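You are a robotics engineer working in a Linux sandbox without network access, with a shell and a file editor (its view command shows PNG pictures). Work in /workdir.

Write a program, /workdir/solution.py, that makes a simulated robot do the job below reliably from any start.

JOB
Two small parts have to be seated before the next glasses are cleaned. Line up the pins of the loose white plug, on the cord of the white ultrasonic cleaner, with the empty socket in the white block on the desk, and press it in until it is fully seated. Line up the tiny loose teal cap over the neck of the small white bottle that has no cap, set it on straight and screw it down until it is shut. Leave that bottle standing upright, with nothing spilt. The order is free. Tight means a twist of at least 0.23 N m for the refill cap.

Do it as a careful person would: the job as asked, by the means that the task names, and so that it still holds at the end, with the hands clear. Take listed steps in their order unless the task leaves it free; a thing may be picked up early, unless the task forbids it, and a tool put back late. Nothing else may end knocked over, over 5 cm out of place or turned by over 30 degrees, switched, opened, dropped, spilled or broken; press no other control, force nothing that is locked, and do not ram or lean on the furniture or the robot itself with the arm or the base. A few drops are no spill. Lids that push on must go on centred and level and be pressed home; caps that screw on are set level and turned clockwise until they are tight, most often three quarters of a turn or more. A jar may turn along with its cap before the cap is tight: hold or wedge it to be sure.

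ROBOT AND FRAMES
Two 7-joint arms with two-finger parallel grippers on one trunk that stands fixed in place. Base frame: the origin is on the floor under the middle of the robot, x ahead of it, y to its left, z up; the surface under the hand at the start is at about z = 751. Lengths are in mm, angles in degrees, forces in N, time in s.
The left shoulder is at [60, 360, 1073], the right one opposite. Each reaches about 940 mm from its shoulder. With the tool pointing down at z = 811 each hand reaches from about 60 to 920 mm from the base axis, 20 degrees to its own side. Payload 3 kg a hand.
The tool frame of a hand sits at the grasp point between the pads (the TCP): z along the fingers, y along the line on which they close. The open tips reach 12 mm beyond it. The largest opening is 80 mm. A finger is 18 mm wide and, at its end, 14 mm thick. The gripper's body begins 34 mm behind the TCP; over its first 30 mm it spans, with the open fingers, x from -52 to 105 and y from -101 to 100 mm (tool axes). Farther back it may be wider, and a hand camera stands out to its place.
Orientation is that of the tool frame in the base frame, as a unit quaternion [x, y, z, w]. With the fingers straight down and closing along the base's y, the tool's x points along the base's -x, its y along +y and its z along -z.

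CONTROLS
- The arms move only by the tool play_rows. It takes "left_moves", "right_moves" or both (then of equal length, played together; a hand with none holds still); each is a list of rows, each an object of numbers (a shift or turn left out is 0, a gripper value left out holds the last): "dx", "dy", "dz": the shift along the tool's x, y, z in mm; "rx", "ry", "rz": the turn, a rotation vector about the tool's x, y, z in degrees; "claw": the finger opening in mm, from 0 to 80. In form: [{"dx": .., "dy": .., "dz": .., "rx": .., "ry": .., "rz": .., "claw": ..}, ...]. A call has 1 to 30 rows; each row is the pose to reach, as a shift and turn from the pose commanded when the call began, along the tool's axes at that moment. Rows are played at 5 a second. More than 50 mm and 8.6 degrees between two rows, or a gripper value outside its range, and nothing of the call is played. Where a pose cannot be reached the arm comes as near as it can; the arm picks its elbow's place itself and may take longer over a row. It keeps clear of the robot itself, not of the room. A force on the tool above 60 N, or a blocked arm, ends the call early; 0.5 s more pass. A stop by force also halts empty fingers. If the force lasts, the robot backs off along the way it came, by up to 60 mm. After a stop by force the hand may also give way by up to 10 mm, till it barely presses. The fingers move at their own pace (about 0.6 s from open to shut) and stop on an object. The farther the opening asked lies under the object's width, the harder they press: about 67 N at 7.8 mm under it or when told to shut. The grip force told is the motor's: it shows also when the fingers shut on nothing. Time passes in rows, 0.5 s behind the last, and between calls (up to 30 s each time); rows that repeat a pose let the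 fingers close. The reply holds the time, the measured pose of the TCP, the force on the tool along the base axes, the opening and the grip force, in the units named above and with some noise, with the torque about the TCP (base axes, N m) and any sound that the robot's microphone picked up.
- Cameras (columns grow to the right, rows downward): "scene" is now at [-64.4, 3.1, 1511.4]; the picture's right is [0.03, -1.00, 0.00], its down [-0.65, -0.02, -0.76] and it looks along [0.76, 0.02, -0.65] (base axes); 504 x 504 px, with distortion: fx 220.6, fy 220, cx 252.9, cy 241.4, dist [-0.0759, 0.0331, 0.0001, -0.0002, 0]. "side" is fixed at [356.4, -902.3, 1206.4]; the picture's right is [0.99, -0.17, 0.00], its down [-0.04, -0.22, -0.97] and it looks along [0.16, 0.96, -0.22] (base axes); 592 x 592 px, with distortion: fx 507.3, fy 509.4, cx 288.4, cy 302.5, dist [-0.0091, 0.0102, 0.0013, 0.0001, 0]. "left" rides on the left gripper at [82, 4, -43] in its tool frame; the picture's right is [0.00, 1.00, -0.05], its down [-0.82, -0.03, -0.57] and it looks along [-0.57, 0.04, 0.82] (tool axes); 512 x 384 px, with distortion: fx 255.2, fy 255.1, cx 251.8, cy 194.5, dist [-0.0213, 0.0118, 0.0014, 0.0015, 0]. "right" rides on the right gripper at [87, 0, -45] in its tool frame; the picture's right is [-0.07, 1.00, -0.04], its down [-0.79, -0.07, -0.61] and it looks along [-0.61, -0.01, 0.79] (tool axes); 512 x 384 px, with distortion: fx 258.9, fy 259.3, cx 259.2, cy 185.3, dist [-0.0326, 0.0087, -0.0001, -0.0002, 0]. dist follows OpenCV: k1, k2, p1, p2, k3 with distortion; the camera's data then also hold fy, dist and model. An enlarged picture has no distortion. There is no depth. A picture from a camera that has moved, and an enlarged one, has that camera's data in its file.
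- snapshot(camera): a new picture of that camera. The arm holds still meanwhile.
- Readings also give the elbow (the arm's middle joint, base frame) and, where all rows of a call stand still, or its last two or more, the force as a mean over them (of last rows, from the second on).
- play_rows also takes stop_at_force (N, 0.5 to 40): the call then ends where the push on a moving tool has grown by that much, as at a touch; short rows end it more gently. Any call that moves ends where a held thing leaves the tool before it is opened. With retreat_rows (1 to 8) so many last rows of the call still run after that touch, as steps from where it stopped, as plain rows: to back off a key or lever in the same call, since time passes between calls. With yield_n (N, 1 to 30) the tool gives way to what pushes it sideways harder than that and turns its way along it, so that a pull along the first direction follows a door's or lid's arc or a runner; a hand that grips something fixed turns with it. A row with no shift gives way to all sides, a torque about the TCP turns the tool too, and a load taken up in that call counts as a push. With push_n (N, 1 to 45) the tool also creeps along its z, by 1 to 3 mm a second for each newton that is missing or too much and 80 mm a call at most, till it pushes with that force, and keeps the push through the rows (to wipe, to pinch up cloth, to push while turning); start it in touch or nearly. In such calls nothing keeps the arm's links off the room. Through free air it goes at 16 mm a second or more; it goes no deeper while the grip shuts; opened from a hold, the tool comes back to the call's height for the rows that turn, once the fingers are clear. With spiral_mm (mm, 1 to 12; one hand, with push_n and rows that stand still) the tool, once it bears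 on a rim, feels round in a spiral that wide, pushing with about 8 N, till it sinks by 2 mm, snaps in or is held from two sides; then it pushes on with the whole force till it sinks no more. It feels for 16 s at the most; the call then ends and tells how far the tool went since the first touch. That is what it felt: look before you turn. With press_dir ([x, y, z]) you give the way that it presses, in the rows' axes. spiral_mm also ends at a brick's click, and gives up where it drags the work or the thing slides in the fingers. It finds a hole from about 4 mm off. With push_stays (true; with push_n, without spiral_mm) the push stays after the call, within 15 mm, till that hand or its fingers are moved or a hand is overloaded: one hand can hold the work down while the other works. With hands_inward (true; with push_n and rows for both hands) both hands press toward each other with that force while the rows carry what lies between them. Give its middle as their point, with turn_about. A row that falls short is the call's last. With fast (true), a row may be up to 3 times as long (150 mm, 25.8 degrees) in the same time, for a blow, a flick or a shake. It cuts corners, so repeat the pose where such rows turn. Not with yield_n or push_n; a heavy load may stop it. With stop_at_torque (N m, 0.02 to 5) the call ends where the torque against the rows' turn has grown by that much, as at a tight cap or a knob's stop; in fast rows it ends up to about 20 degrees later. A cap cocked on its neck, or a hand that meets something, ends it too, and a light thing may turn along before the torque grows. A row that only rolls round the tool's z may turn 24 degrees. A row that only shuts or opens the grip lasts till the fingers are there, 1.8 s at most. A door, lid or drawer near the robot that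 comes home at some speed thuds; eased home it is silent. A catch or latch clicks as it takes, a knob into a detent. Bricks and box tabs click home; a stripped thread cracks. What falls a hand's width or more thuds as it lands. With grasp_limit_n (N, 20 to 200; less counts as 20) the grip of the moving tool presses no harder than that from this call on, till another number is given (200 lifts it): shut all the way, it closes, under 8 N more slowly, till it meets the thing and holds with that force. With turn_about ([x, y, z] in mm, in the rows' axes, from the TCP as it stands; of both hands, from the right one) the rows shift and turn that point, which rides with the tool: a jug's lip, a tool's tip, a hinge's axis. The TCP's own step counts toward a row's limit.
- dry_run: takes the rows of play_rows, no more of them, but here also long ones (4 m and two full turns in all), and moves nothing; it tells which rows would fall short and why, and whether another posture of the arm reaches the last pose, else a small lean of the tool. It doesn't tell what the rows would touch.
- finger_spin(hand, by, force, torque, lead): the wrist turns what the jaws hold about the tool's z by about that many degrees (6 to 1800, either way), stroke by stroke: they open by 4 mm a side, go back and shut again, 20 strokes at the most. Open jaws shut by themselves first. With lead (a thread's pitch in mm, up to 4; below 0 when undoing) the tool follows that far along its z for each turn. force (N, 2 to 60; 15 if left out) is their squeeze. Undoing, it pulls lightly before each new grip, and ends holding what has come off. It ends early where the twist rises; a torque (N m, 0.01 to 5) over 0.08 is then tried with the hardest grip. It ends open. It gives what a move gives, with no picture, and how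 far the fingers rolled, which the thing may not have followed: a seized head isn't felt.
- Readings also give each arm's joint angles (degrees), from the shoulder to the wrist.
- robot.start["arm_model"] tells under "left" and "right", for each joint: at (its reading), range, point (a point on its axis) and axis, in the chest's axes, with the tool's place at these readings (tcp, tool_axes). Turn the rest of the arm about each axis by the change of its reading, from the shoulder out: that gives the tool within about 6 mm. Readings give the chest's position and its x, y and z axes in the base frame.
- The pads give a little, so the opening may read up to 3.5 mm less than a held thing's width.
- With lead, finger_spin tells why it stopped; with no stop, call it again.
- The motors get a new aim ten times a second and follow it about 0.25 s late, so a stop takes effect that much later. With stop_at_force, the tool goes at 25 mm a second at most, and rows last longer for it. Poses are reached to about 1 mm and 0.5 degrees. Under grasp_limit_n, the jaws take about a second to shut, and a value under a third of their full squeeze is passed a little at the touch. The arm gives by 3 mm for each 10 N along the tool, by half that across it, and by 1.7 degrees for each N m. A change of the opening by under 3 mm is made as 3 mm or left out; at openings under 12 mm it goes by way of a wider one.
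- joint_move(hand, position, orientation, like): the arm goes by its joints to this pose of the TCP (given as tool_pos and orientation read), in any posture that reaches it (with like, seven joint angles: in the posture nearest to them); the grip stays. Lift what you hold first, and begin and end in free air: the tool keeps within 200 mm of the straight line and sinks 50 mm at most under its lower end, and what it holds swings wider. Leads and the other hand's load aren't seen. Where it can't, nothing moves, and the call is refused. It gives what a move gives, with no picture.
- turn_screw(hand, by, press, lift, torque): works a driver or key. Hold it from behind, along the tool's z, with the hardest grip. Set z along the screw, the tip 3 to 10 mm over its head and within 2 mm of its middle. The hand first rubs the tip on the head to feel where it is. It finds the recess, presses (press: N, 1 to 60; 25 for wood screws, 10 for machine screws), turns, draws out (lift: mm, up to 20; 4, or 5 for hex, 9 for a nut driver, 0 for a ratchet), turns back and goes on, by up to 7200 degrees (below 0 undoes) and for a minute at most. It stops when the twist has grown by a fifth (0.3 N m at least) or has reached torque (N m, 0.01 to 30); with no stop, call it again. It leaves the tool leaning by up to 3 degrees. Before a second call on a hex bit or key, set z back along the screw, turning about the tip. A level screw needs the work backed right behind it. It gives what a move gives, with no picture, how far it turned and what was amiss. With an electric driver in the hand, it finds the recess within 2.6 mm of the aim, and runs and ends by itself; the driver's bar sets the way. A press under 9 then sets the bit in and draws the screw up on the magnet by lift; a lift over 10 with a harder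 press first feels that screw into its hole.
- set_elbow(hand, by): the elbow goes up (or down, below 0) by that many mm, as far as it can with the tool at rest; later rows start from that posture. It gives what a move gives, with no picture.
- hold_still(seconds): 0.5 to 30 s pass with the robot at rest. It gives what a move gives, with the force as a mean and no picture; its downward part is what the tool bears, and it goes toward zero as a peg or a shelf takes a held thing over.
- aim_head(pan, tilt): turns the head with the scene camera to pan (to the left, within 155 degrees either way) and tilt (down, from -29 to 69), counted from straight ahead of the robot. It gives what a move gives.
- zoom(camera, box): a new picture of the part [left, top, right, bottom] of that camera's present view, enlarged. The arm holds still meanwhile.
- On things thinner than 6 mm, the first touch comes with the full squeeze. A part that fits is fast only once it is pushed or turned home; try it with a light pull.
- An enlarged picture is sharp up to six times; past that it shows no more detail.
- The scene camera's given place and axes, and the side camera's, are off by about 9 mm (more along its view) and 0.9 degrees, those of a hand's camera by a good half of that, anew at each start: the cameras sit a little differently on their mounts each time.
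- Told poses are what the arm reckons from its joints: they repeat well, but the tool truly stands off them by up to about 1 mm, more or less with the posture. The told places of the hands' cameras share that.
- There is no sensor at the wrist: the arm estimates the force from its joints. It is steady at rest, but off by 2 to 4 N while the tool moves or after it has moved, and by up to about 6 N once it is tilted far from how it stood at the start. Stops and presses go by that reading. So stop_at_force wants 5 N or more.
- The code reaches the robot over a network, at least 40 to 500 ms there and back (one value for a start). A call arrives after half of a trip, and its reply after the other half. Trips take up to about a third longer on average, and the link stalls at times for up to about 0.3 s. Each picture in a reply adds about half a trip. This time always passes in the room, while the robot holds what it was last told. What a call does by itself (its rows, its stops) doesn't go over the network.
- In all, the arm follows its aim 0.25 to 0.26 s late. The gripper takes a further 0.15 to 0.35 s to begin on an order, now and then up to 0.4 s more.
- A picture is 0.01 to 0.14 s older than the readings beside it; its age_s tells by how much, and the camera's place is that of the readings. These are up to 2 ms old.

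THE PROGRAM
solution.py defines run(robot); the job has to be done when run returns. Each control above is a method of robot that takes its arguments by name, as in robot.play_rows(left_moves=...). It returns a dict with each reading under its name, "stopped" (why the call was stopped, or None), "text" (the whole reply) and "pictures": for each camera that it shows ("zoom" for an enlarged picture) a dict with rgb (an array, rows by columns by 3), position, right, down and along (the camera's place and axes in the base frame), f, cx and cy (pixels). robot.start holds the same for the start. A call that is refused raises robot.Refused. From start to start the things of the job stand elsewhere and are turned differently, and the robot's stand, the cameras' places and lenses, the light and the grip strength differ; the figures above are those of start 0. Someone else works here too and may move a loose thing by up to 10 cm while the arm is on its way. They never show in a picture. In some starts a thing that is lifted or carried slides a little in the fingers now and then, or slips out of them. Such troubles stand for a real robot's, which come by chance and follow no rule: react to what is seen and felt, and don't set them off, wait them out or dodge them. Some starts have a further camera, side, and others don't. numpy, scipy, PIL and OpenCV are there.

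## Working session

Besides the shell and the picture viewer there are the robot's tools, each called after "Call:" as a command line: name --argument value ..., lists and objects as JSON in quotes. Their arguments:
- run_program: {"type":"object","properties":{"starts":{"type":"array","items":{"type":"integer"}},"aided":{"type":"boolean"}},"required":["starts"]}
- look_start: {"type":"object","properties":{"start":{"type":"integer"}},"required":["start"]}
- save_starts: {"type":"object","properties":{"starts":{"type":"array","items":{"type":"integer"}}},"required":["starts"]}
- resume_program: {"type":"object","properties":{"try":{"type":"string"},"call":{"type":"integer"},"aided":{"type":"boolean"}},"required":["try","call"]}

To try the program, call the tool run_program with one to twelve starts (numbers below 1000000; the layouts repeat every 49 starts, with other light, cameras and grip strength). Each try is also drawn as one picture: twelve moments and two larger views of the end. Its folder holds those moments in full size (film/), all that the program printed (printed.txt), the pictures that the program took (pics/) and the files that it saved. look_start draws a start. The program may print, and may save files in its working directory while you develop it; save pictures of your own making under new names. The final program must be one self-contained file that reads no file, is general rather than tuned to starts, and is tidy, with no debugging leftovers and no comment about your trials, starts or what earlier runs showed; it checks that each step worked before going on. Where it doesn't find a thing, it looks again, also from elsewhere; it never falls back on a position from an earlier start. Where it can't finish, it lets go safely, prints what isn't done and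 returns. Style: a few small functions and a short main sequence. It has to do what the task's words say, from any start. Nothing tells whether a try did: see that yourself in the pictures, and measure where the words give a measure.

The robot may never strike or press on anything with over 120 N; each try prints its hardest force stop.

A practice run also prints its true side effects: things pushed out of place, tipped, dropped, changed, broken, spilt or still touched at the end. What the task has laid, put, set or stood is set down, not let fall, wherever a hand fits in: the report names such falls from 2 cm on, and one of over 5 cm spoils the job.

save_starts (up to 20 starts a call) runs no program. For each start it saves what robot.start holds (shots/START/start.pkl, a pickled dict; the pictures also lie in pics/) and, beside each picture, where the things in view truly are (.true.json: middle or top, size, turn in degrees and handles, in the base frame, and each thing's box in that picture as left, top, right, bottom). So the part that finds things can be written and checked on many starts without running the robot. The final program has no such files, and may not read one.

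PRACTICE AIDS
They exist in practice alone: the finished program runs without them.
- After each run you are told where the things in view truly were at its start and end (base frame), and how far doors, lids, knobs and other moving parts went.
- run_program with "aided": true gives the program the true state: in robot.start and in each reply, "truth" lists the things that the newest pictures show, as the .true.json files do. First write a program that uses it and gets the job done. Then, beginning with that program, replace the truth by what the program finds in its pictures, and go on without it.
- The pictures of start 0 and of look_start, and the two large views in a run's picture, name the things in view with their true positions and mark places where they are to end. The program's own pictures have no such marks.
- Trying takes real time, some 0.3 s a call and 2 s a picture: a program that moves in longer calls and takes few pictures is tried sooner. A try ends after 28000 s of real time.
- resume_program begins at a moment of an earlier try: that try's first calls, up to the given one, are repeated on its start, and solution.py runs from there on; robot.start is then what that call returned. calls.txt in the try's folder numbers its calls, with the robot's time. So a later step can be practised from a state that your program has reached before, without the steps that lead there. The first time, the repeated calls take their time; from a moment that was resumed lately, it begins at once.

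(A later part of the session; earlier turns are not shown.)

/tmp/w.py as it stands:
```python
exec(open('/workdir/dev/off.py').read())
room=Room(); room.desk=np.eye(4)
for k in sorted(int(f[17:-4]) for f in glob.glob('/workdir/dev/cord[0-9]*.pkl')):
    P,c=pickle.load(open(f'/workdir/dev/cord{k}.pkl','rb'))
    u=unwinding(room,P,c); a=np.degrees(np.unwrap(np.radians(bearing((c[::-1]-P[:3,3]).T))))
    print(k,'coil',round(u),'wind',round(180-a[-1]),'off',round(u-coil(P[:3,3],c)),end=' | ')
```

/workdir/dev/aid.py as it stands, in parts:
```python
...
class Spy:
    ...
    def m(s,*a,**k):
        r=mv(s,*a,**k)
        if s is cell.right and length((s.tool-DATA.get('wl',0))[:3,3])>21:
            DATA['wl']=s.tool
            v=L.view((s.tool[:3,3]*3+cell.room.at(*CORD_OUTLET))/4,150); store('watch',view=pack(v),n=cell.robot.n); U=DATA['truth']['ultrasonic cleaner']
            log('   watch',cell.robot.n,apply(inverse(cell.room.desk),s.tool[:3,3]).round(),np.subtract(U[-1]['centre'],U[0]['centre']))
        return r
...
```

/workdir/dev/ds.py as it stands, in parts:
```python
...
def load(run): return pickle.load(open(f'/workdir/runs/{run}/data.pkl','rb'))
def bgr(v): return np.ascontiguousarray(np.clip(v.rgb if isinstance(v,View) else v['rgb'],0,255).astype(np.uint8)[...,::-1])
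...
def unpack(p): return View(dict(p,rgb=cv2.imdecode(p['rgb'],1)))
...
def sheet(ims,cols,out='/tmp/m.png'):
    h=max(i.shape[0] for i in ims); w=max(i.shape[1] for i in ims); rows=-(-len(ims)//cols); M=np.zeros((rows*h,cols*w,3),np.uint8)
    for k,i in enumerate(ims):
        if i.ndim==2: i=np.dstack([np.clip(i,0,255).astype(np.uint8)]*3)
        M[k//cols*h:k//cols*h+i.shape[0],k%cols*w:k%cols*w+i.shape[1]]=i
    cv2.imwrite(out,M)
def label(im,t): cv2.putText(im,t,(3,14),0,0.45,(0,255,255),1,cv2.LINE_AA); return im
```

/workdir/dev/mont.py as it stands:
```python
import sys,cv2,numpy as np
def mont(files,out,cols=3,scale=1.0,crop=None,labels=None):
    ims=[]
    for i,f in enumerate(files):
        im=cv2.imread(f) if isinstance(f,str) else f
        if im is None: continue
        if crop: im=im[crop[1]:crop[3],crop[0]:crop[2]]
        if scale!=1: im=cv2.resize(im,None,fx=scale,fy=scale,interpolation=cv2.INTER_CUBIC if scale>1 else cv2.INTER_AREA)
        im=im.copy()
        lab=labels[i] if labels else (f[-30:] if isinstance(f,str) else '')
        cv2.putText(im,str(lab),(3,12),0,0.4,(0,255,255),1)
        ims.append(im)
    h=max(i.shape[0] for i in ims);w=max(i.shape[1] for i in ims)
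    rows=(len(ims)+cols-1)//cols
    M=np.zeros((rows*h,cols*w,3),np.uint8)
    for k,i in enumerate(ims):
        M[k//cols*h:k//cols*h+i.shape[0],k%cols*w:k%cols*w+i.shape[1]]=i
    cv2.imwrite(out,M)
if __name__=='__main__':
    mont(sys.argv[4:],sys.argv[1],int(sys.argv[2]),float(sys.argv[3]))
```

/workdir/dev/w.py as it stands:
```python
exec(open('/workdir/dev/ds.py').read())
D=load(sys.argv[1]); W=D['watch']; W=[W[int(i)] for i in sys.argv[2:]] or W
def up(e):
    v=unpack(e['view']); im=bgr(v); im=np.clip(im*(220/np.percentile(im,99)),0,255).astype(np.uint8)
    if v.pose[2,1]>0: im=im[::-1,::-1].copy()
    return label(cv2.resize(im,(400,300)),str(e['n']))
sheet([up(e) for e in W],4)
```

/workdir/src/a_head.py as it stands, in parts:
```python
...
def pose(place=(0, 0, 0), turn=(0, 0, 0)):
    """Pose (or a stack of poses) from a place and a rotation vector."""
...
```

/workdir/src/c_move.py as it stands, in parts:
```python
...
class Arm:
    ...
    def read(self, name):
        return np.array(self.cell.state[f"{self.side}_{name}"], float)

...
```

Call:
run_program --starts '[13,18,28,32,37,43]' --aided true

```text
start 13: the program ran to its end; ended at 185 s after 138 calls; force stops 0; side effects: none; picture: runs/053_start13/film.png
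truly, at the start (base frame, mm): ultrasonic cleaner plug middle [746.0, -56.0, 762.0], turned -43.0 degrees; socket middle [909.0, -231.0, 821.0], turned -93.0 degrees; refill bottle middle [535.0, 182.0, 793.0], turned -49.0 degrees; refill cap middle [527.0, -88.0, 748.0], turned -54.0 degrees; cleaner start button middle [679.0, 116.0, 825.0], slid to -0.0 (shut 0.0, open 2.0); cleaner lid middle [743.0, 173.0, 834.0], turned to -0.0 degrees (shut 0.0, open 98.0); refill cap middle [680.0, 480.0, 842.0], turned -110.0 degrees; ultrasonic cleaner middle [732.0, 174.0, 784.0], turned -93.0 degrees; empty refill bottle middle [680.0, 480.0, 795.0], turned -110.0 degrees; ultrasonic cleaner cord middle [749.0, -59.0, 771.0]; measuring jug middle [547.0, 569.0, 814.0], turned -93.0 degrees; lens brush middle [749.0, 375.0, 749.0], turned -54.0 degrees
truly, at the end (base frame, mm): ultrasonic cleaner plug middle [889.0, -229.0, 821.0], turned 87.0 degrees; socket middle [909.0, -231.0, 821.0], turned -93.0 degrees; refill bottle middle [535.0, 182.0, 793.0], turned -49.0 degrees; ultrasonic cleaner cord middle [820.0, -89.0, 817.0]; cleaner lid middle [743.0, 173.0, 834.0], turned to -0.0 degrees (shut 0.0, open 98.0); cleaner start button middle [679.0, 116.0, 825.0], slid to -0.0 (shut 0.0, open 2.0); reading glasses left temple middle [965.0, 12.0, 764.0], turned to 0.0 degrees (shut 84.0, open 0.0); ultrasonic cleaner middle [732.0, 174.0, 784.0], turned -93.0 degrees; refill cap middle [680.0, 480.0, 842.0], turned -110.0 degrees; reading glasses middle [873.0, 67.0, 764.0], turned -85.0 degrees; refill cap middle [527.0, -88.0, 748.0], turned -54.0 degrees; lens brush middle [749.0, 375.0, 749.0], turned -54.0 degrees; empty refill bottle middle [680.0, 480.0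, 795.0], turned -110.0 degrees; desk lamp middle [1018.0, -431.0, 969.0], turned -113.0 degrees; keyboard middle [934.0, 75.0, 1031.0], turned -96.0 degrees; desk lamp switch middle [1066.0, -503.0, 763.0], slid to -0.0 (shut 0.0, open 2.0)
truly, parts that move: cleaner start button slides from 0 (shut) to 2 (open) mm: -0 at the start, -0 to -0 on the way, -0 at the end; cleaner lid turns from 0 (shut) to 98 (open) degrees: -0 at the start, -0 to -0 on the way, -0 at the end; reading glasses left temple turns from 84 (shut) to 0 (open) degrees: 0 at the start, 0 to 0 on the way, 0 at the end; reading glasses right temple turns from 88 (shut) to 0 (open) degrees: 0 at the start, 0 to 0 on the way, 0 at the end; computer power button slides from 0 (shut) to 2 (open) mm: -0 at the start, -0 to -0 on the way, -0 at the end; thumb stick turns from 0 (shut) to 20 (open) degrees: 0 at the start, 0 to 0 on the way, 0 at the end; top pedestal drawer slides from 0 (shut) to 455 (open) mm: 0 at the start, 0 to 0 on the way, 0 at the end; desk lamp switch slides from 0 (shut) to 2 (open) mm: -0 at the start, -0 to -0 on the way, -0 at the end

start 18: the program ran to its end; ended at 263 s after 190 calls; force stops 0; side effects: none; picture: runs/053_start18/film.png
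truly, at the start (base frame, mm): ultrasonic cleaner plug middle [631.0, 20.0, 764.0], turned -33.0 degrees; socket middle [796.0, -62.0, 822.0], turned -87.0 degrees; refill bottle middle [342.0, 104.0, 794.0], turned -75.0 degrees; keyboard middle [779.0, 270.0, 1032.0], turned -81.0 degrees; cleaner lid middle [587.0, 322.0, 836.0], turned to -0.0 degrees (shut 0.0, open 98.0); cleaner start button middle [529.0, 258.0, 826.0], slid to -0.0 (shut 0.0, open 2.0); ultrasonic cleaner middle [576.0, 321.0, 785.0], turned -87.0 degrees; refill cap middle [507.0, 623.0, 843.0], turned -91.0 degrees; reading glasses middle [730.0, 231.0, 765.0], turned -79.0 degrees; lens brush middle [605.0, 539.0, 750.0], turned 15.0 degrees; monitor screen middle [863.0, 659.0, 1250.0], turned to -0.0 degrees (shut 0.0, open 15.0); reading glasses right temple middle [799.0, 308.0, 764.0], turned to 0.0 degrees (shut 88.0, open 0.0)
truly, at the end (base frame, mm): ultrasonic cleaner plug middle [633.0, 20.0, 762.0], turned -7.0 degrees; socket middle [796.0, -62.0, 822.0], turned -87.0 degrees; refill bottle middle [342.0, 104.0, 794.0], turned -75.0 degrees; refill cap middle [507.0, 623.0, 843.0], turned -91.0 degrees; cleaner lid middle [587.0, 322.0, 836.0], turned to -0.0 degrees (shut 0.0, open 98.0); empty refill bottle middle [507.0, 623.0, 796.0], turned -91.0 degrees
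truly, parts that move: cleaner lid turns from 0 (shut) to 98 (open) degrees: -0 at the start, -0 to -0 on the way, -0 at the end; cleaner start button slides from 0 (shut) to 2 (open) mm: -0 at the start, -0 to -0 on the way, -0 at the end; monitor screen turns from 0 (shut) to 15 (open) degrees: -0 at the start, -0 to -0 on the way, -0 at the end; reading glasses right temple turns from 88 (shut) to 0 (open) degrees: 0 at the start, 0 to 0 on the way, 0 at the end; reading glasses left temple turns from 84 (shut) to 0 (open) degrees: 0 at the start, 0 to 0 on the way, 0 at the end; desk lamp switch slides from 0 (shut) to 2 (open) mm: -0 at the start, -0 to -0 on the way, -0 at the end; top pedestal drawer slides from 0 (shut) to 455 (open) mm: 0 at the start, 0 to 0 on the way, 0 at the end
plug_in, try 1: the fingers missed what they should take
plug_in, try 2: the plug is no longer where it was seen

start 28: the program ran to its end; ended at 256 s after 154 calls; force stops 0; side effects: none; picture: runs/053_start28/film.png
truly, at the start (base frame, mm): ultrasonic cleaner plug middle [786.0, 75.0, 760.0], turned -25.0 degrees; socket middle [921.0, -96.0, 819.0], turned -87.0 degrees; refill bottle middle [417.0, -42.0, 791.0], turned 52.0 degrees; keyboard middle [912.0, 216.0, 1028.0], turned -92.0 degrees; cleaner start button middle [659.0, 227.0, 823.0], slid to -0.0 (shut 0.0, open 2.0); cleaner lid middle [717.0, 290.0, 832.0], turned to -0.0 degrees (shut 0.0, open 98.0); monitor power button middle [993.0, 408.0, 1114.0], slid to -0.0 (shut 0.0, open 2.0); ultrasonic cleaner middle [706.0, 289.0, 781.0], turned -87.0 degrees
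truly, at the end (base frame, mm): ultrasonic cleaner plug middle [902.0, -97.0, 819.0], turned 92.0 degrees; socket middle [921.0, -96.0, 819.0], turned -87.0 degrees; refill bottle middle [417.0, -42.0, 791.0], turned 52.0 degrees; ultrasonic cleaner cord middle [807.0, 8.0, 816.0]; cleaner lid middle [713.0, 247.0, 832.0], turned to -0.0 degrees (shut 0.0, open 98.0); cleaner start button middle [646.0, 193.0, 823.0], slid to -0.0 (shut 0.0, open 2.0); refill cap middle [631.0, 584.0, 840.0], turned -100.0 degrees; reading glasses left temple middle [954.0, 149.0, 762.0], turned to 0.0 degrees (shut 84.0, open 0.0); ultrasonic cleaner middle [702.0, 248.0, 781.0], turned -96.0 degrees; reading glasses middle [855.0, 197.0, 763.0], turned -79.0 degrees; refill cap middle [530.0, 12.0, 746.0], turned -91.0 degrees; lens brush middle [752.0, 433.0, 747.0], turned -17.0 degrees; empty refill bottle middle [631.0, 584.0, 792.0], turned -100.0 degrees; desk lamp middle [1049.0, -285.0, 967.0], turned -107.0 degrees; keyboard middle [912.0, 216.0, 1028.0], turned -92.0 degrees; desk lamp switch middle [1104.0, -352.0, 761.0], slid to -0.0 (shut 0.0, open 2.0)
truly, parts that move: cleaner start button slides from 0 (shut) to 2 (open) mm: -0 at the start, -0 to -0 on the way, -0 at the end; cleaner lid turns from 0 (shut) to 98 (open) degrees: -0 at the start, -0 to -0 on the way, -0 at the end; monitor power button slides from 0 (shut) to 2 (open) mm: -0 at the start, -0 to -0 on the way, -0 at the end; reading glasses left temple turns from 84 (shut) to 0 (open) degrees: 0 at the start, 0 to 0 on the way, 0 at the end; desk lamp switch slides from 0 (shut) to 2 (open) mm: -0 at the start, -0 to -0 on the way, -0 at the end; reading glasses right temple turns from 88 (shut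) to 0 (open) degrees: 0 at the start, 0 to 0 on the way, 0 at the end; computer power button slides from 0 (shut) to 2 (open) mm: -0 at the start, -0 to -0 on the way, -0 at the end; top pedestal drawer slides from 0 (shut) to 455 (open) mm: 0 at the start, 0 to 0 on the way, 0 at the end

start 32: the program ran to its end; ended at 211 s after 141 calls; force stops 0; side effects: none; picture: runs/053_start32/film.png
truly, at the start (base frame, mm): ultrasonic cleaner plug middle [708.0, -14.0, 774.0], turned -153.0 degrees; socket middle [951.0, -277.0, 837.0], turned -96.0 degrees; refill bottle middle [553.0, 68.0, 809.0], turned -103.0 degrees; cleaner start button middle [736.0, 80.0, 841.0], slid to -0.0 (shut 0.0, open 2.0); cleaner lid middle [803.0, 134.0, 850.0], turned to -0.0 degrees (shut 0.0, open 98.0); keyboard middle [979.0, 37.0, 1046.0], turned -91.0 degrees; ultrasonic cleaner middle [792.0, 135.0, 799.0], turned -96.0 degrees; refill cap middle [590.0, -137.0, 764.0], turned -72.0 degrees; ultrasonic cleaner cord middle [766.0, -30.0, 824.0]; refill cap middle [777.0, 437.0, 858.0], turned -81.0 degrees; lens brush middle [850.0, 306.0, 764.0], turned -40.0 degrees
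truly, at the end (base frame, mm): ultrasonic cleaner plug middle [931.0, -276.0, 837.0], turned 84.0 degrees; socket middle [951.0, -277.0, 837.0], turned -96.0 degrees; refill bottle middle [553.0, 68.0, 809.0], turned -103.0 degrees; ultrasonic cleaner cord middle [902.0, -184.0, 824.0]; reading glasses left temple middle [1017.0, -38.0, 780.0], turned to 0.0 degrees (shut 84.0, open 0.0); reading glasses middle [928.0, 22.0, 780.0], turned -88.0 degrees; cleaner start button middle [763.0, 12.0, 841.0], slid to -0.0 (shut 0.0, open 2.0); cleaner lid middle [825.0, 70.0, 850.0], turned to -0.0 degrees (shut 0.0, open 98.0); refill cap middle [777.0, 437.0, 858.0], turned -81.0 degrees; computer mouse middle [1141.0, -160.0, 1053.0], turned -108.0 degrees; desk lamp middle [1050.0, -483.0, 985.0], turned -116.0 degrees; ultrasonic cleaner middle [814.0, 71.0, 799.0], turned -91.0 degrees; keyboard middle [979.0, 37.0, 1046.0], turned -91.0 degrees; empty refill bottle middle [777.0, 437.0, 810.0], turned -81.0 degrees; lens brush middle [850.0, 306.0, 764.0], turned -40.0 degrees; refill cap middle [590.0, -137.0, 764.0], turned -72.0 degrees
truly, parts that move: cleaner start button slides from 0 (shut) to 2 (open) mm: -0 at the start, -0 to -0 on the way, -0 at the end; cleaner lid turns from 0 (shut) to 98 (open) degrees: -0 at the start, -0 to -0 on the way, -0 at the end; reading glasses left temple turns from 84 (shut) to 0 (open) degrees: 0 at the start, 0 to 0 on the way, 0 at the end; desk lamp switch slides from 0 (shut) to 2 (open) mm: -0 at the start, -0 to -0 on the way, -0 at the end; top pedestal drawer slides from 0 (shut) to 455 (open) mm: 0 at the start, 0 to 0 on the way, 0 at the end; reading glasses right temple turns from 88 (shut) to 0 (open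) degrees: 0 at the start, 0 to 0 on the way, 0 at the end; computer power button slides from 0 (shut) to 2 (open) mm: -0 at the start, -0 to -0 on the way, -0 at the end; monitor screen turns from 0 (shut) to 15 (open) degrees: -0 at the start, -0 to -0 on the way, -0 at the end

start 37: the program ran to its end; ended at 194 s after 132 calls; force stops 0; side effects: none; picture: runs/053_start37/film.png
truly, at the start (base frame, mm): ultrasonic cleaner plug middle [580.0, 35.0, 760.0], turned -104.0 degrees; socket middle [825.0, -130.0, 819.0], turned -86.0 degrees; refill bottle middle [426.0, 176.0, 791.0], turned 172.0 degrees; keyboard middle [797.0, 194.0, 1027.0], turned -84.0 degrees; cleaner lid middle [614.0, 252.0, 832.0], turned to -0.0 degrees (shut 0.0, open 98.0); cleaner start button middle [556.0, 188.0, 823.0], slid to -0.0 (shut 0.0, open 2.0); ultrasonic cleaner middle [603.0, 251.0, 781.0], turned -86.0 degrees; refill cap middle [535.0, 534.0, 840.0], turned -61.0 degrees; refill cap middle [424.0, -40.0, 746.0], turned -30.0 degrees; ultrasonic cleaner cord middle [589.0, 60.0, 778.0]; empty refill bottle middle [535.0, 534.0, 792.0], turned -61.0 degrees; reading glasses middle [755.0, 162.0, 762.0], turned -78.0 degrees; lens brush middle [627.0, 499.0, 746.0], turned -66.0 degrees
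truly, at the end (base frame, mm): ultrasonic cleaner plug middle [586.0, 32.0, 760.0], turned -126.0 degrees; socket middle [825.0, -130.0, 819.0], turned -86.0 degrees; refill bottle middle [426.0, 176.0, 791.0], turned 172.0 degrees; ultrasonic cleaner cord middle [598.0, 68.0, 778.0]; refill cap middle [424.0, -40.0, 746.0], turned -30.0 degrees; cleaner start button middle [556.0, 188.0, 823.0], slid to -0.0 (shut 0.0, open 2.0); ultrasonic cleaner middle [603.0, 251.0, 781.0], turned -86.0 degrees; cleaner lid middle [614.0, 252.0, 832.0], turned to -0.0 degrees (shut 0.0, open 98.0); refill cap middle [535.0, 534.0, 840.0], turned -61.0 degrees; reading glasses middle [755.0, 162.0, 762.0], turned -78.0 degrees; keyboard middle [797.0, 194.0, 1027.0], turned -84.0 degrees; empty refill bottle middle [535.0, 534.0, 792.0], turned -61.0 degrees; lens brush middle [627.0, 499.0, 746.0], turned -66.0 degrees; top pedestal drawer middle [507.0, -156.0, 494.0], slid to 0.0 (shut 0.0, open 455.0); reading glasses left temple middle [852.0, 118.0, 761.0], turned to 0.0 degrees (shut 84.0, open 0.0); reading glasses right temple middle [826.0, 241.0, 761.0], turned to 0.0 degrees (shut 88.0, open 0.0)
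truly, parts that move: cleaner lid turns from 0 (shut) to 98 (open) degrees: -0 at the start, -0 to -0 on the way, -0 at the end; cleaner start button slides from 0 (shut) to 2 (open) mm: -0 at the start, -0 to -0 on the way, -0 at the end; reading glasses left temple turns from 84 (shut) to 0 (open) degrees: 0 at the start, 0 to 0 on the way, 0 at the end; reading glasses right temple turns from 88 (shut) to 0 (open) degrees: 0 at the start, 0 to 0 on the way, 0 at the end; monitor screen turns from 0 (shut) to 15 (open) degrees: -0 at the start, -0 to -0 on the way, -0 at the end; desk lamp switch slides from 0 (shut) to 2 (open) mm: -0 at the start, -0 to -0 on the way, -0 at the end; top pedestal drawer slides from 0 (shut) to 455 (open) mm: 0 at the start, 0 to 0 on the way, 0 at the end
plug_in, try 1: the fingers missed what they should take

start 43: the program ran to its end; ended at 191 s after 127 calls; force stops 0; side effects: none; picture: runs/053_start43/film.png
truly, at the start (base frame, mm): ultrasonic cleaner plug middle [621.0, -76.0, 780.0], turned -66.0 degrees; socket middle [841.0, -188.0, 837.0], turned -96.0 degrees; refill bottle middle [349.0, -60.0, 809.0], turned 92.0 degrees; cleaner start button middle [627.0, 169.0, 841.0], slid to -0.0 (shut 0.0, open 2.0); cleaner lid middle [694.0, 223.0, 850.0], turned to -0.0 degrees (shut 0.0, open 98.0); keyboard middle [865.0, 136.0, 1047.0], turned -94.0 degrees; ultrasonic cleaner middle [683.0, 224.0, 800.0], turned -96.0 degrees; ultrasonic cleaner cord middle [652.0, -31.0, 785.0]; reading glasses middle [814.0, 111.0, 782.0], turned -88.0 degrees; lens brush middle [744.0, 379.0, 765.0], turned -52.0 degrees; refill cap middle [655.0, 532.0, 858.0], turned -94.0 degrees; refill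 cap middle [470.0, -45.0, 764.0], turned -80.0 degrees
truly, at the end (base frame, mm): ultrasonic cleaner plug middle [629.0, -81.0, 777.0], turned -46.0 degrees; socket middle [841.0, -188.0, 837.0], turned -96.0 degrees; refill bottle middle [349.0, -60.0, 809.0], turned 92.0 degrees; refill cap middle [470.0, -45.0, 764.0], turned -80.0 degrees; ultrasonic cleaner cord middle [659.0, -40.0, 773.0]; cleaner lid middle [694.0, 223.0, 850.0], turned to -0.0 degrees (shut 0.0, open 98.0); cleaner start button middle [627.0, 169.0, 841.0], slid to -0.0 (shut 0.0, open 2.0); ultrasonic cleaner middle [683.0, 224.0, 800.0], turned -96.0 degrees; refill cap middle [655.0, 532.0, 858.0], turned -94.0 degrees; lens brush middle [744.0, 379.0, 765.0], turned -52.0 degrees; reading glasses middle [814.0, 111.0, 782.0], turned -88.0 degrees; empty refill bottle middle [655.0, 532.0, 811.0], turned -94.0 degrees; keyboard middle [865.0, 136.0, 1047.0], turned -94.0 degrees; reading glasses left temple middle [909.0, 47.0, 781.0], turned to 0.0 degrees (shut 84.0, open 0.0); upper controller button middle [852.0, 464.0, 806.0], slid to -0.0 (shut 0.0, open 2.0); lower controller button middle [848.0, 480.0, 805.0], slid to -0.0 (shut 0.0, open 2.0)
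truly, parts that move: cleaner start button slides from 0 (shut) to 2 (open) mm: -0 at the start, -0 to -0 on the way, -0 at the end; cleaner lid turns from 0 (shut) to 98 (open) degrees: -0 at the start, -0 to -0 on the way, -0 at the end; reading glasses left temple turns from 84 (shut) to 0 (open) degrees: 0 at the start, 0 to 0 on the way, 0 at the end; desk lamp switch slides from 0 (shut) to 2 (open) mm: -0 at the start, -0 to -0 on the way, -0 at the end; reading glasses right temple turns from 88 (shut) to 0 (open) degrees: 0 at the start, 0 to 0 on the way, 0 at the end; upper controller button slides from 0 (shut) to 2 (open) mm: -0 at the start, -0 to -0 on the way, -0 at the end; lower controller button slides from 0 (shut) to 2 (open) mm: -0 at the start, -0 to -0 on the way, -0 at the end; thumb stick turns from 0 (shut) to 20 (open) degrees: 0 at the start, 0 to 0 on the way, 0 at the end
plug_in, try 1: what the hand carried slipped out or got caught
```

```bash
cd /workdir && python dev/s3.py 053
```

```text
053_start13:
  #90 fit 0.95 z0.89 p(-0.72r){side^ l27 r5 h0.6 a8 w118} c0.79 c0.88 h0.85 touch11.5 in7.4 insert Traceback Traceback
  cleaner [0. 0. 0.]
053_start18:
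  #92 fit 0.93 z0.95 p(-3.02l){SLV^ l43 r-28 h0.2 a-12 w164} c0.94 c0.95 !the fingers missed what  g24.1
  #161 fit 0.94 z0.86 p(-4.32l){side^ l63 r-22 h0.9 a-24 w128} c0.95 c0.39 !the plug is no longer wh g51.9
  cleaner [0. 0. 0.]
053_start28:
  #96 fit 0.95 z0.9 p(0.31r){side^ l26 r-5 h0.0 a0 w129} c0.88 c0.69 h0.82 touch6.1 in6.1 insert Traceback Traceback
  cleaner [ -4. -41.   0.]
053_start32:
  #89 fit 0.95 z0.71 p(-3.04r){SLV^ l30 r35 h1.7 a0 w-131} c0.92 c0.89 h0.89 touch5.9 in5.9 insert Traceback Traceback
  cleaner [ 22. -64.   0.]
053_start37:
  #93 fit 0.93 z0.88 p(-5.08r){SLV^ l44 r14 h1.1 a16 w-182} c0.87 c0.85 !the fingers missed what  g24.0 Traceback Traceback
  cleaner [0. 0. 0.]
053_start43: p(-1.40r){SLV^ l40 r-28 h0.0 a12 w179} c0.85 c0.79 !what the hand carried sl g24.0 Traceback Traceback
  cleaner [0. 0. 0.]
```

```bash
cd /workdir && for k in 13 37 43; do grep -A14 Traceback runs/053_start$k/log.txt | tail -12 | cut -c1-200 | grep -v "^ *\^"| tail -7; done; for k in 18 37 43; do grep -B5 "insert_plug FAILED" runs/053_start$k/long.txt | head -5 | cut -c1-250; done; grep watch runs/053_start{28,32}/log.txt; python dev/w.py 053_start32; cp /tmp/m.png /tmp/m32.png; python dev/w.py 053_start28
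```

```text
    begin([self.choose([[self.rest]], 80)])
    ~~~~~^^^^^^^^^^^^^^^^^^^^^^^^^^^^^^^^^^
  File "solution.py", line 394, in begin
    plan.arm.other.park()
    ~~~~~~~~~~~~~~~~~~~^^
  File "solution.py", line 327, in park
    begin([self.choose([[self.rest]], 80)])
    begin([self.choose([[self.rest]], 80)])
    ~~~~~^^^^^^^^^^^^^^^^^^^^^^^^^^^^^^^^^^
  File "solution.py", line 394, in begin
    plan.arm.other.park()
    ~~~~~~~~~~~~~~~~~~~^^
  File "solution.py", line 327, in park
    begin([self.choose([[self.rest]], 80)])
    begin([self.choose([[self.rest]], 80)])
    ~~~~~^^^^^^^^^^^^^^^^^^^^^^^^^^^^^^^^^^
  File "solution.py", line 394, in begin
    plan.arm.other.park()
    ~~~~~~~~~~~~~~~~~~~^^
  File "solution.py", line 327, in park
    begin([self.choose([[self.rest]], 80)])
   #119 play_ l 162.8 [610.4, -13.1, 769.1] F [-10.1, 1.9, 16.1] Tz 0.32 -0.02 gap 24.4 0.1 [ 69.  51. -36. 107. -56.  14. -20.]  
   #120 play_ l 164.0 [607.4, -13.0, 769.1] F [-2.7, 0.9, 7.5] Tz 0.02 -0.02 gap 24.4 0.1 [ 69.  51. -36. 108. -56.  13. -21.]  
   #121 play_ l 165.2 [607.1, -13.6, 766.6] F [-3.1, -1.6, 2.9] Tz 0.12 -0.02 gap 0.0 44.8 [ 69.  51. -36. 108. -56.  13. -20.]  
   #122 play_ l 166.4 [608.8, -15.2, 769.2] F [1.2, -4.2, 5.8] Tz 0.08 -0.03 gap 23.5 0.1 [ 69.  51. -36. 107. -56.  13. -20.]  
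   #123 play_ l 168.2 [562.4, -25.9, 817.5] F [-2.1, -0.4, 0.3] Tz -0.03 -0.03 gap 24.1 0.0 [ 76.  41. -38. 116. -56.  17. -21.]  
   #127 play_ r 179.6 [546.3, 45.4, 760.1] F [-10.3, 7.3, 24.6] Tz 0.07 -0.29 gap 0.0 25.1 [  60.   44.  -20.  109. -106.   17.  -17.]  
   #128 play_ r 181.8 [545.7, 45.7, 761.9] F [-0.3, 0.5, 2.3] Tz 0.03 -0.19 gap 23.8 0.1 [  60.   43.  -20.  110. -106.   17.  -17.]  
   #129 play_ r 183.6 [501.7, 36.6, 798.3] F [-0.1, 0.3, -0.3] Tz 0.04 -0.33 gap 24.0 0.1 [  63.   34.  -20.  120. -103.   20.  -20.]  
   #130 zoom left
   watch 130 [-300.  188.   60.] [0. 0. 0.]
   #122 play_ r 178.2 [587.7, -89.2, 813.2] F [-0.7, 1.1, -1.2] Tz -0.21 -0.07 gap 0.0 38.1 [ -14.   39.   45.  123. -108.   46.   81.]  ['stopped in row 3 (right hand): the held thing left the tool; the commanded pose is now the measured one']
   #123 play_ r 179.4 [587.8, -89.1, 813.3] F [-0.3, 0.8, -1.7] Tz -0.23 -0.05 gap 24.0 0.0 [ -14.   39.   45.  123. -108.   46.   81.]  
   #124 play_ r 181.3 [544.8, -79.0, 867.3] F [1.0, 0.4, -0.3] Tz -0.23 -0.17 gap 24.0 0.0 [-16.  28.  51. 131. -99.  44.  80.]  
   #125 zoom left
   watch 125 [-292.   81.  109.] [0. 0. 0.]
runs/053_start28/log.txt:   watch 115 [-128.  160.   66.] [0. 0. 0.]
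runs/053_start28/log.txt:   watch 127 [-121.  170.   37.] [0. 0. 0.]
runs/053_start28/log.txt:   watch 135 [-240.  109.   86.] [-15. -33.   0.]
runs/053_start28/log.txt:   watch 140 [-69.   1.  80.] [-15. -33.   0.]
runs/053_start28/log.txt:   watch 143 [-47.  -0.  80.] [-10. -36.   0.]
runs/053_start28/log.txt:   watch 148 [-26.   1.  80.] [ -4. -41.   0.]
runs/053_start28/log.txt:   watch 152 [-95.  -3.  79.] [ -4. -41.   0.]
runs/053_start32/log.txt:   watch 106 [-276.  237.   79.] [0. 0. 0.]
runs/053_start32/log.txt:   watch 118 [-264.  249.   56.] [0. 0. 0.]
runs/053_start32/log.txt:   watch 126 [-180.   55.   83.] [0. 0. 0.]
runs/053_start32/log.txt:   watch 131 [-67.   2. 114.] [ 14. -51.   0.]
runs/053_start32/log.txt:   watch 135 [-26.   6. 114.] [ 22. -64.   0.]
runs/053_start32/log.txt:   watch 139 [-45.  23. 131.] [ 22. -64.   0.]
```

View /tmp/m32.png

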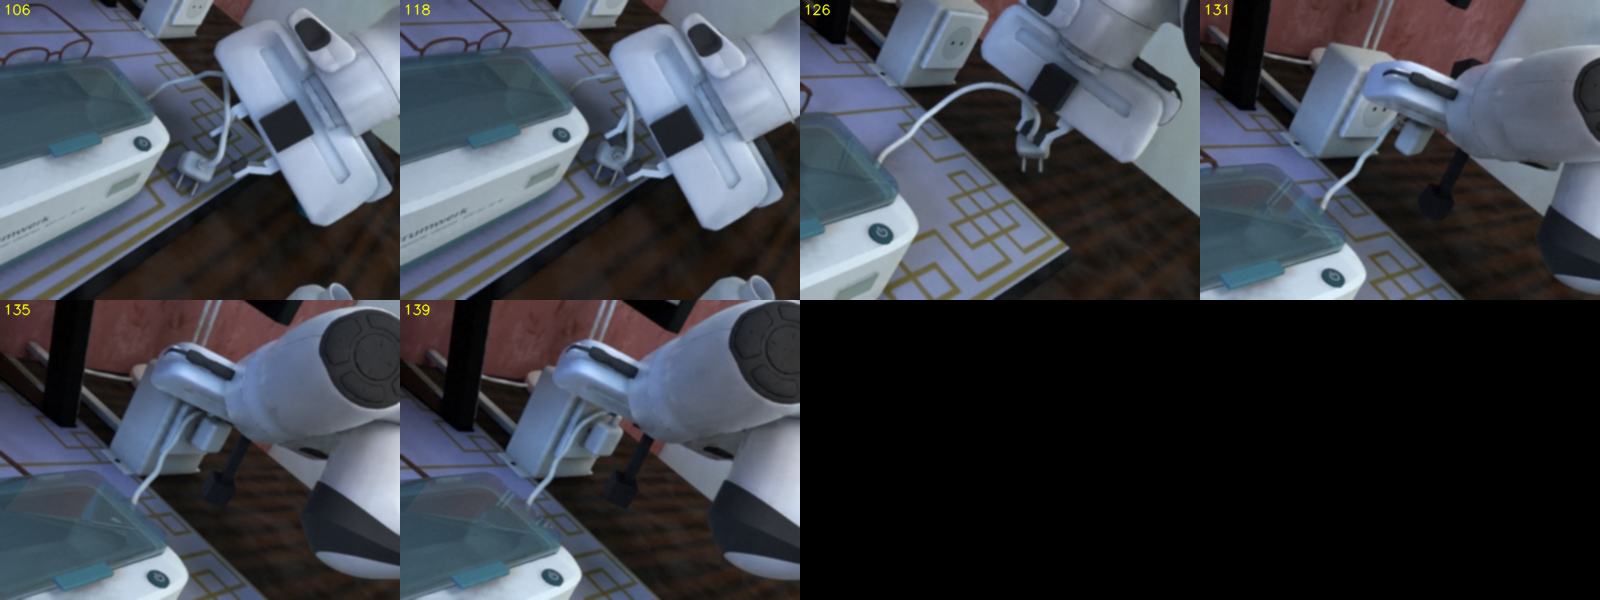

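View /tmp/m.png

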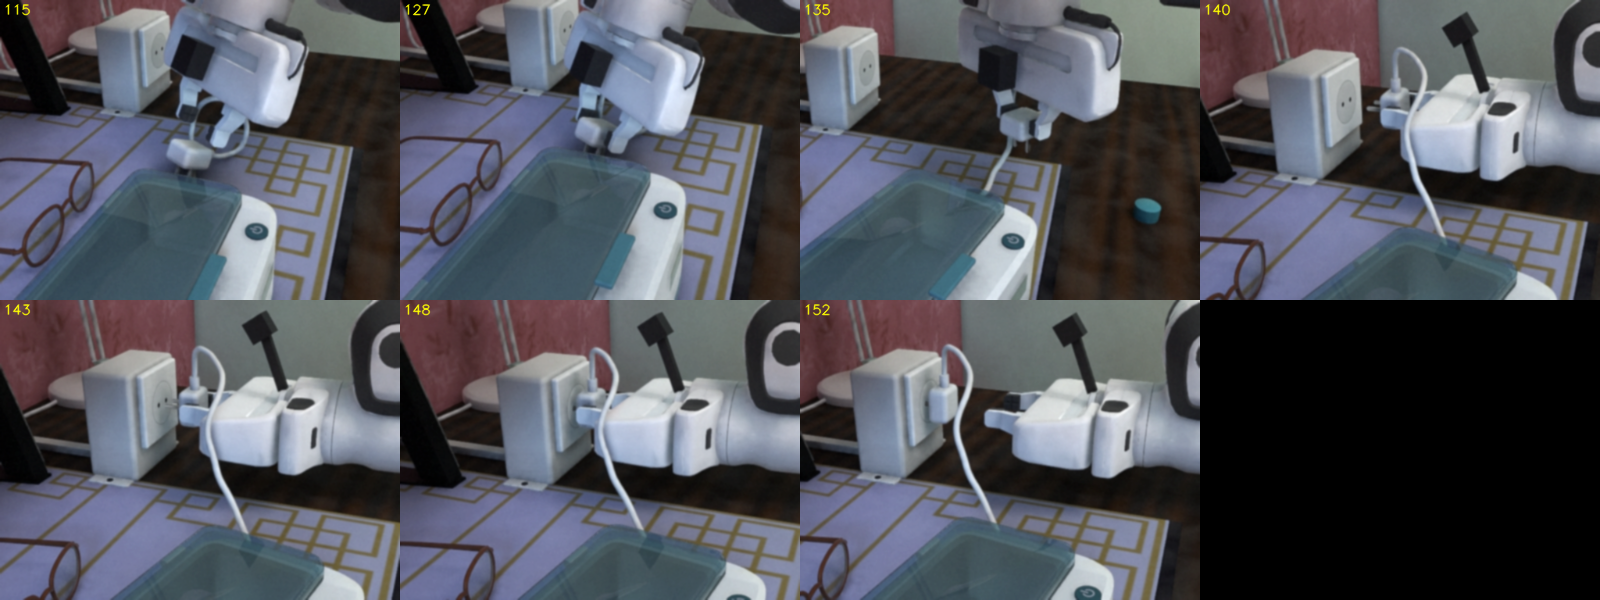

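```bash
cd /workdir && python - <<'E'
exec(open('/workdir/dev/ds.py').read())
ims=[]
def up(e):
    v=unpack(e['view']); im=bgr(v); im=np.clip(im*(220/np.percentile(im,99)),0,255).astype(np.uint8)
    if v.pose[2,1]>0: im=im[::-1,::-1].copy()
    return label(cv2.resize(im,(400,300)),str(e['n']))
import re
for k in (37,43):
    D=load('053_start%d'%k); ims+=[up(e) for e in D['watch']][:3]
    L=open('runs/053_start%d/long.txt'%k).read(); n=re.findall(r'#(\d+) zoom right\n  confirm',L)[1]
    ims.append(cv2.resize(cv2.imread('runs/053_start%d/pics/%s_zoom.png'%(k,sorted(os.listdir('runs/053_start%d/pics'%k)) and n)),(400,300)) if os.path.exists('runs/053_start%d/pics/%s_zoom.png'%(k,n)) else np.zeros((3,3)))
L=open('runs/053_start18/long.txt').read()
for n in re.findall(r'#(\d+) zoom left\n  confirm',L): ims.append(cv2.resize(cv2.imread('runs/053_start18/pics/%s_zoom.png'%n),(400,300)))
sheet(ims,4)
E
for k in 18 37 43; do grep -A9 -m2 "confirm plug" runs/053_start$k/long.txt | tail -10 | cut -c1-140; done
```

```text
  confirm plug 0.95 [-2.58 -3.99  0.08] [-3.69 -1.13  7.68]
   #116 play_ l 159.6 [606.8, -13.5, 769.5] F [-5.3, 0.6, 0.8] Tz 0.07 -0.04 gap 24.4 0.0 [ 70.  51. -36. 108. -56.  13. -20.] {'stop_at_for
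   #117 play_ l 160.4 [606.8, -13.5, 769.5] F [-6.0, 1.0, 2.0] Tz 0.06 -0.05 gap 24.6 0.1 [ 70.  51. -36. 108. -56.  13. -20.]  
   #118 play_ l 161.6 [606.9, -13.6, 769.4] F [-8.6, 2.0, 5.3] Tz 0.08 -0.05 gap 24.6 0.6 [ 69.  51. -36. 108. -56.  13. -21.]  
   #119 play_ l 162.8 [610.4, -13.1, 769.1] F [-10.1, 1.9, 16.1] Tz 0.32 -0.02 gap 24.4 0.1 [ 69.  51. -36. 107. -56.  14. -20.]  
   #120 play_ l 164.0 [607.4, -13.0, 769.1] F [-2.7, 0.9, 7.5] Tz 0.02 -0.02 gap 24.4 0.1 [ 69.  51. -36. 108. -56.  13. -21.]  
   #121 play_ l 165.2 [607.1, -13.6, 766.6] F [-3.1, -1.6, 2.9] Tz 0.12 -0.02 gap 0.0 44.8 [ 69.  51. -36. 108. -56.  13. -20.]  
   #122 play_ l 166.4 [608.8, -15.2, 769.2] F [1.2, -4.2, 5.8] Tz 0.08 -0.03 gap 23.5 0.1 [ 69.  51. -36. 107. -56.  13. -20.]  
   #123 play_ l 168.2 [562.4, -25.9, 817.5] F [-2.1, -0.4, 0.3] Tz -0.03 -0.03 gap 24.1 0.0 [ 76.  41. -38. 116. -56.  17. -21.]  
#123 insert_plug FAILED the fingers missed what they should take
  confirm plug 0.85 [ 0.77  2.54 -0.33] [-2.04 -5.51 -9.26]
   #121 play_ r 173.3 [542.7, 46.7, 760.6] F [-4.5, 3.0, 6.1] Tz 0.14 -0.2 gap 24.1 0.7 [  60.   44.  -20.  110. -105.   17.  -17.] {'stop_a
   #122 zoom left
   watch 122 [-259.  195.   22.] [0. 0. 0.]
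   #123 play_ r 174.4 [543.0, 46.6, 760.2] F [-5.8, 3.4, 11.8] Tz 0.14 -0.21 gap 23.8 0.1 [  60.   44.  -20.  110. -104.   17.  -18.]  
   #124 play_ r 175.6 [543.1, 46.5, 760.2] F [-9.7, 4.4, 16.9] Tz 0.14 -0.27 gap 23.7 0.0 [  60.   44.  -20.  110. -104.   17.  -19.]  
   #125 play_ r 177.1 [543.2, 46.6, 760.1] F [-11.5, 5.5, 20.3] Tz 0.13 -0.3 gap 23.6 0.1 [  60.   44.  -20.  110. -103.   17.  -19.]  
   #126 play_ r 178.3 [543.2, 46.5, 760.0] F [-14.4, 7.1, 24.9] Tz 0.13 -0.28 gap 23.4 0.1 [  60.   44.  -20.  110. -103.   17.  -20.]  
   #127 play_ r 179.6 [546.3, 45.4, 760.1] F [-10.3, 7.3, 24.6] Tz 0.07 -0.29 gap 0.0 25.1 [  60.   44.  -20.  109. -106.   17.  -17.]  
   #128 play_ r 181.8 [545.7, 45.7, 761.9] F [-0.3, 0.5, 2.3] Tz 0.03 -0.19 gap 23.8 0.1 [  60.   43.  -20.  110. -106.   17.  -17.]  
  confirm plug 0.79 [-7.29 -2.73  1.22] [-3.8   0.41  0.56]
   #115 play_ r 171.2 [581.8, -91.6, 795.1] F [-0.2, 0.6, -1.2] Tz -0.21 0.09 gap 24.6 0.3 [ -13.   41.   44.  123. -111.   47.   83.] {'sto
   #116 zoom left
   watch 116 [-254.   72.   37.] [0. 0. 0.]
   #117 play_ r 172.2 [581.7, -91.6, 795.2] F [0.4, 0.4, -1.0] Tz -0.21 0.02 gap 24.6 0.3 [ -13.   41.   44.  124. -111.   48.   84.]  
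   #118 play_ r 173.4 [581.1, -91.7, 793.9] F [-0.4, 0.3, 0.4] Tz -0.21 0.0 gap 24.6 0.0 [ -13.   41.   44.  124. -111.   48.   84.]  
   #119 play_ r 174.8 [581.7, -92.7, 794.5] F [0.2, 1.3, 0.0] Tz -0.2 -0.04 gap 24.6 0.0 [ -13.   41.   44.  124. -111.   47.   84.]  
   #120 play_ r 176.1 [581.2, -91.2, 795.1] F [-0.3, 0.4, 0.2] Tz -0.2 0.04 gap 24.6 0.1 [ -13.   41.   44.  124. -110.   47.   83.]  
   #121 play_ r 177.3 [581.2, -91.2, 795.1] F [-0.2, 0.6, 0.3] Tz -0.2 0.03 gap 8.6 56.9 [ -13.   41.   44.  124. -110.   47.   83.]  
   #122 play_ r 178.2 [587.7, -89.2, 813.2] F [-0.7, 1.1, -1.2] Tz -0.21 -0.07 gap 0.0 38.1 [ -14.   39.   45.  123. -108.   46.   81.]  ['s[ WARN:0@0.601] global loadsave.cpp:275 findDecoder imread_('runs/053_start18/pics/115_zoom.png'): can't open/read file: check file path/integrity
Traceback (most recent call last):
  File "<stdin>", line 13, in <module>
cv2.error: OpenCV(4.12.0) /io/opencv/modules/imgproc/src/resize.cpp:4208: error: (-215:Assertion failed) !ssize.empty() in function 'resize'
```

View /tmp/m.png

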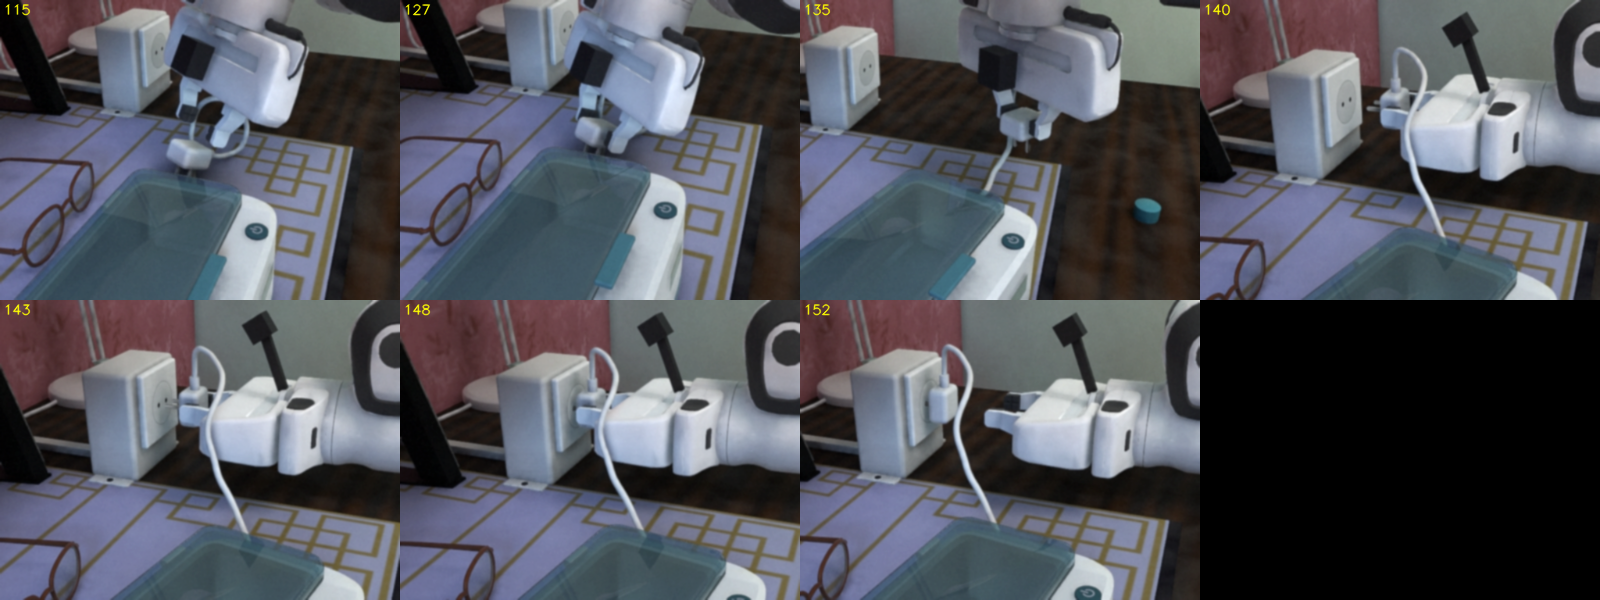

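```bash
cd /workdir && cat > dev/w.py <<'E'
exec(open('/workdir/dev/ds.py').read())
os.path.exists('/tmp/m.png') and os.remove('/tmp/m.png')
def up(e,r):
    v=unpack(e['view']); im=bgr(v); im=np.clip(im*(220/np.percentile(im,99)),0,255).astype(np.uint8)
    if v.pose[2,1]>0: im=im[::-1,::-1].copy()
    return label(cv2.resize(im,(360,270)),r[9:]+' #'+str(e['n']))
ims=[]
for a in sys.argv[1:]:
    r,*ix=a.split(':'); W=load(r)['watch']; ims+=[up(e,r) for e in ([W[int(i)] for i in ix] or W)]
sheet(ims,min(4,len(ims)) if len(ims)!=6 else 3)
E
python dev/w.py 053_start37 053_start43
```

```text
(no output)
```

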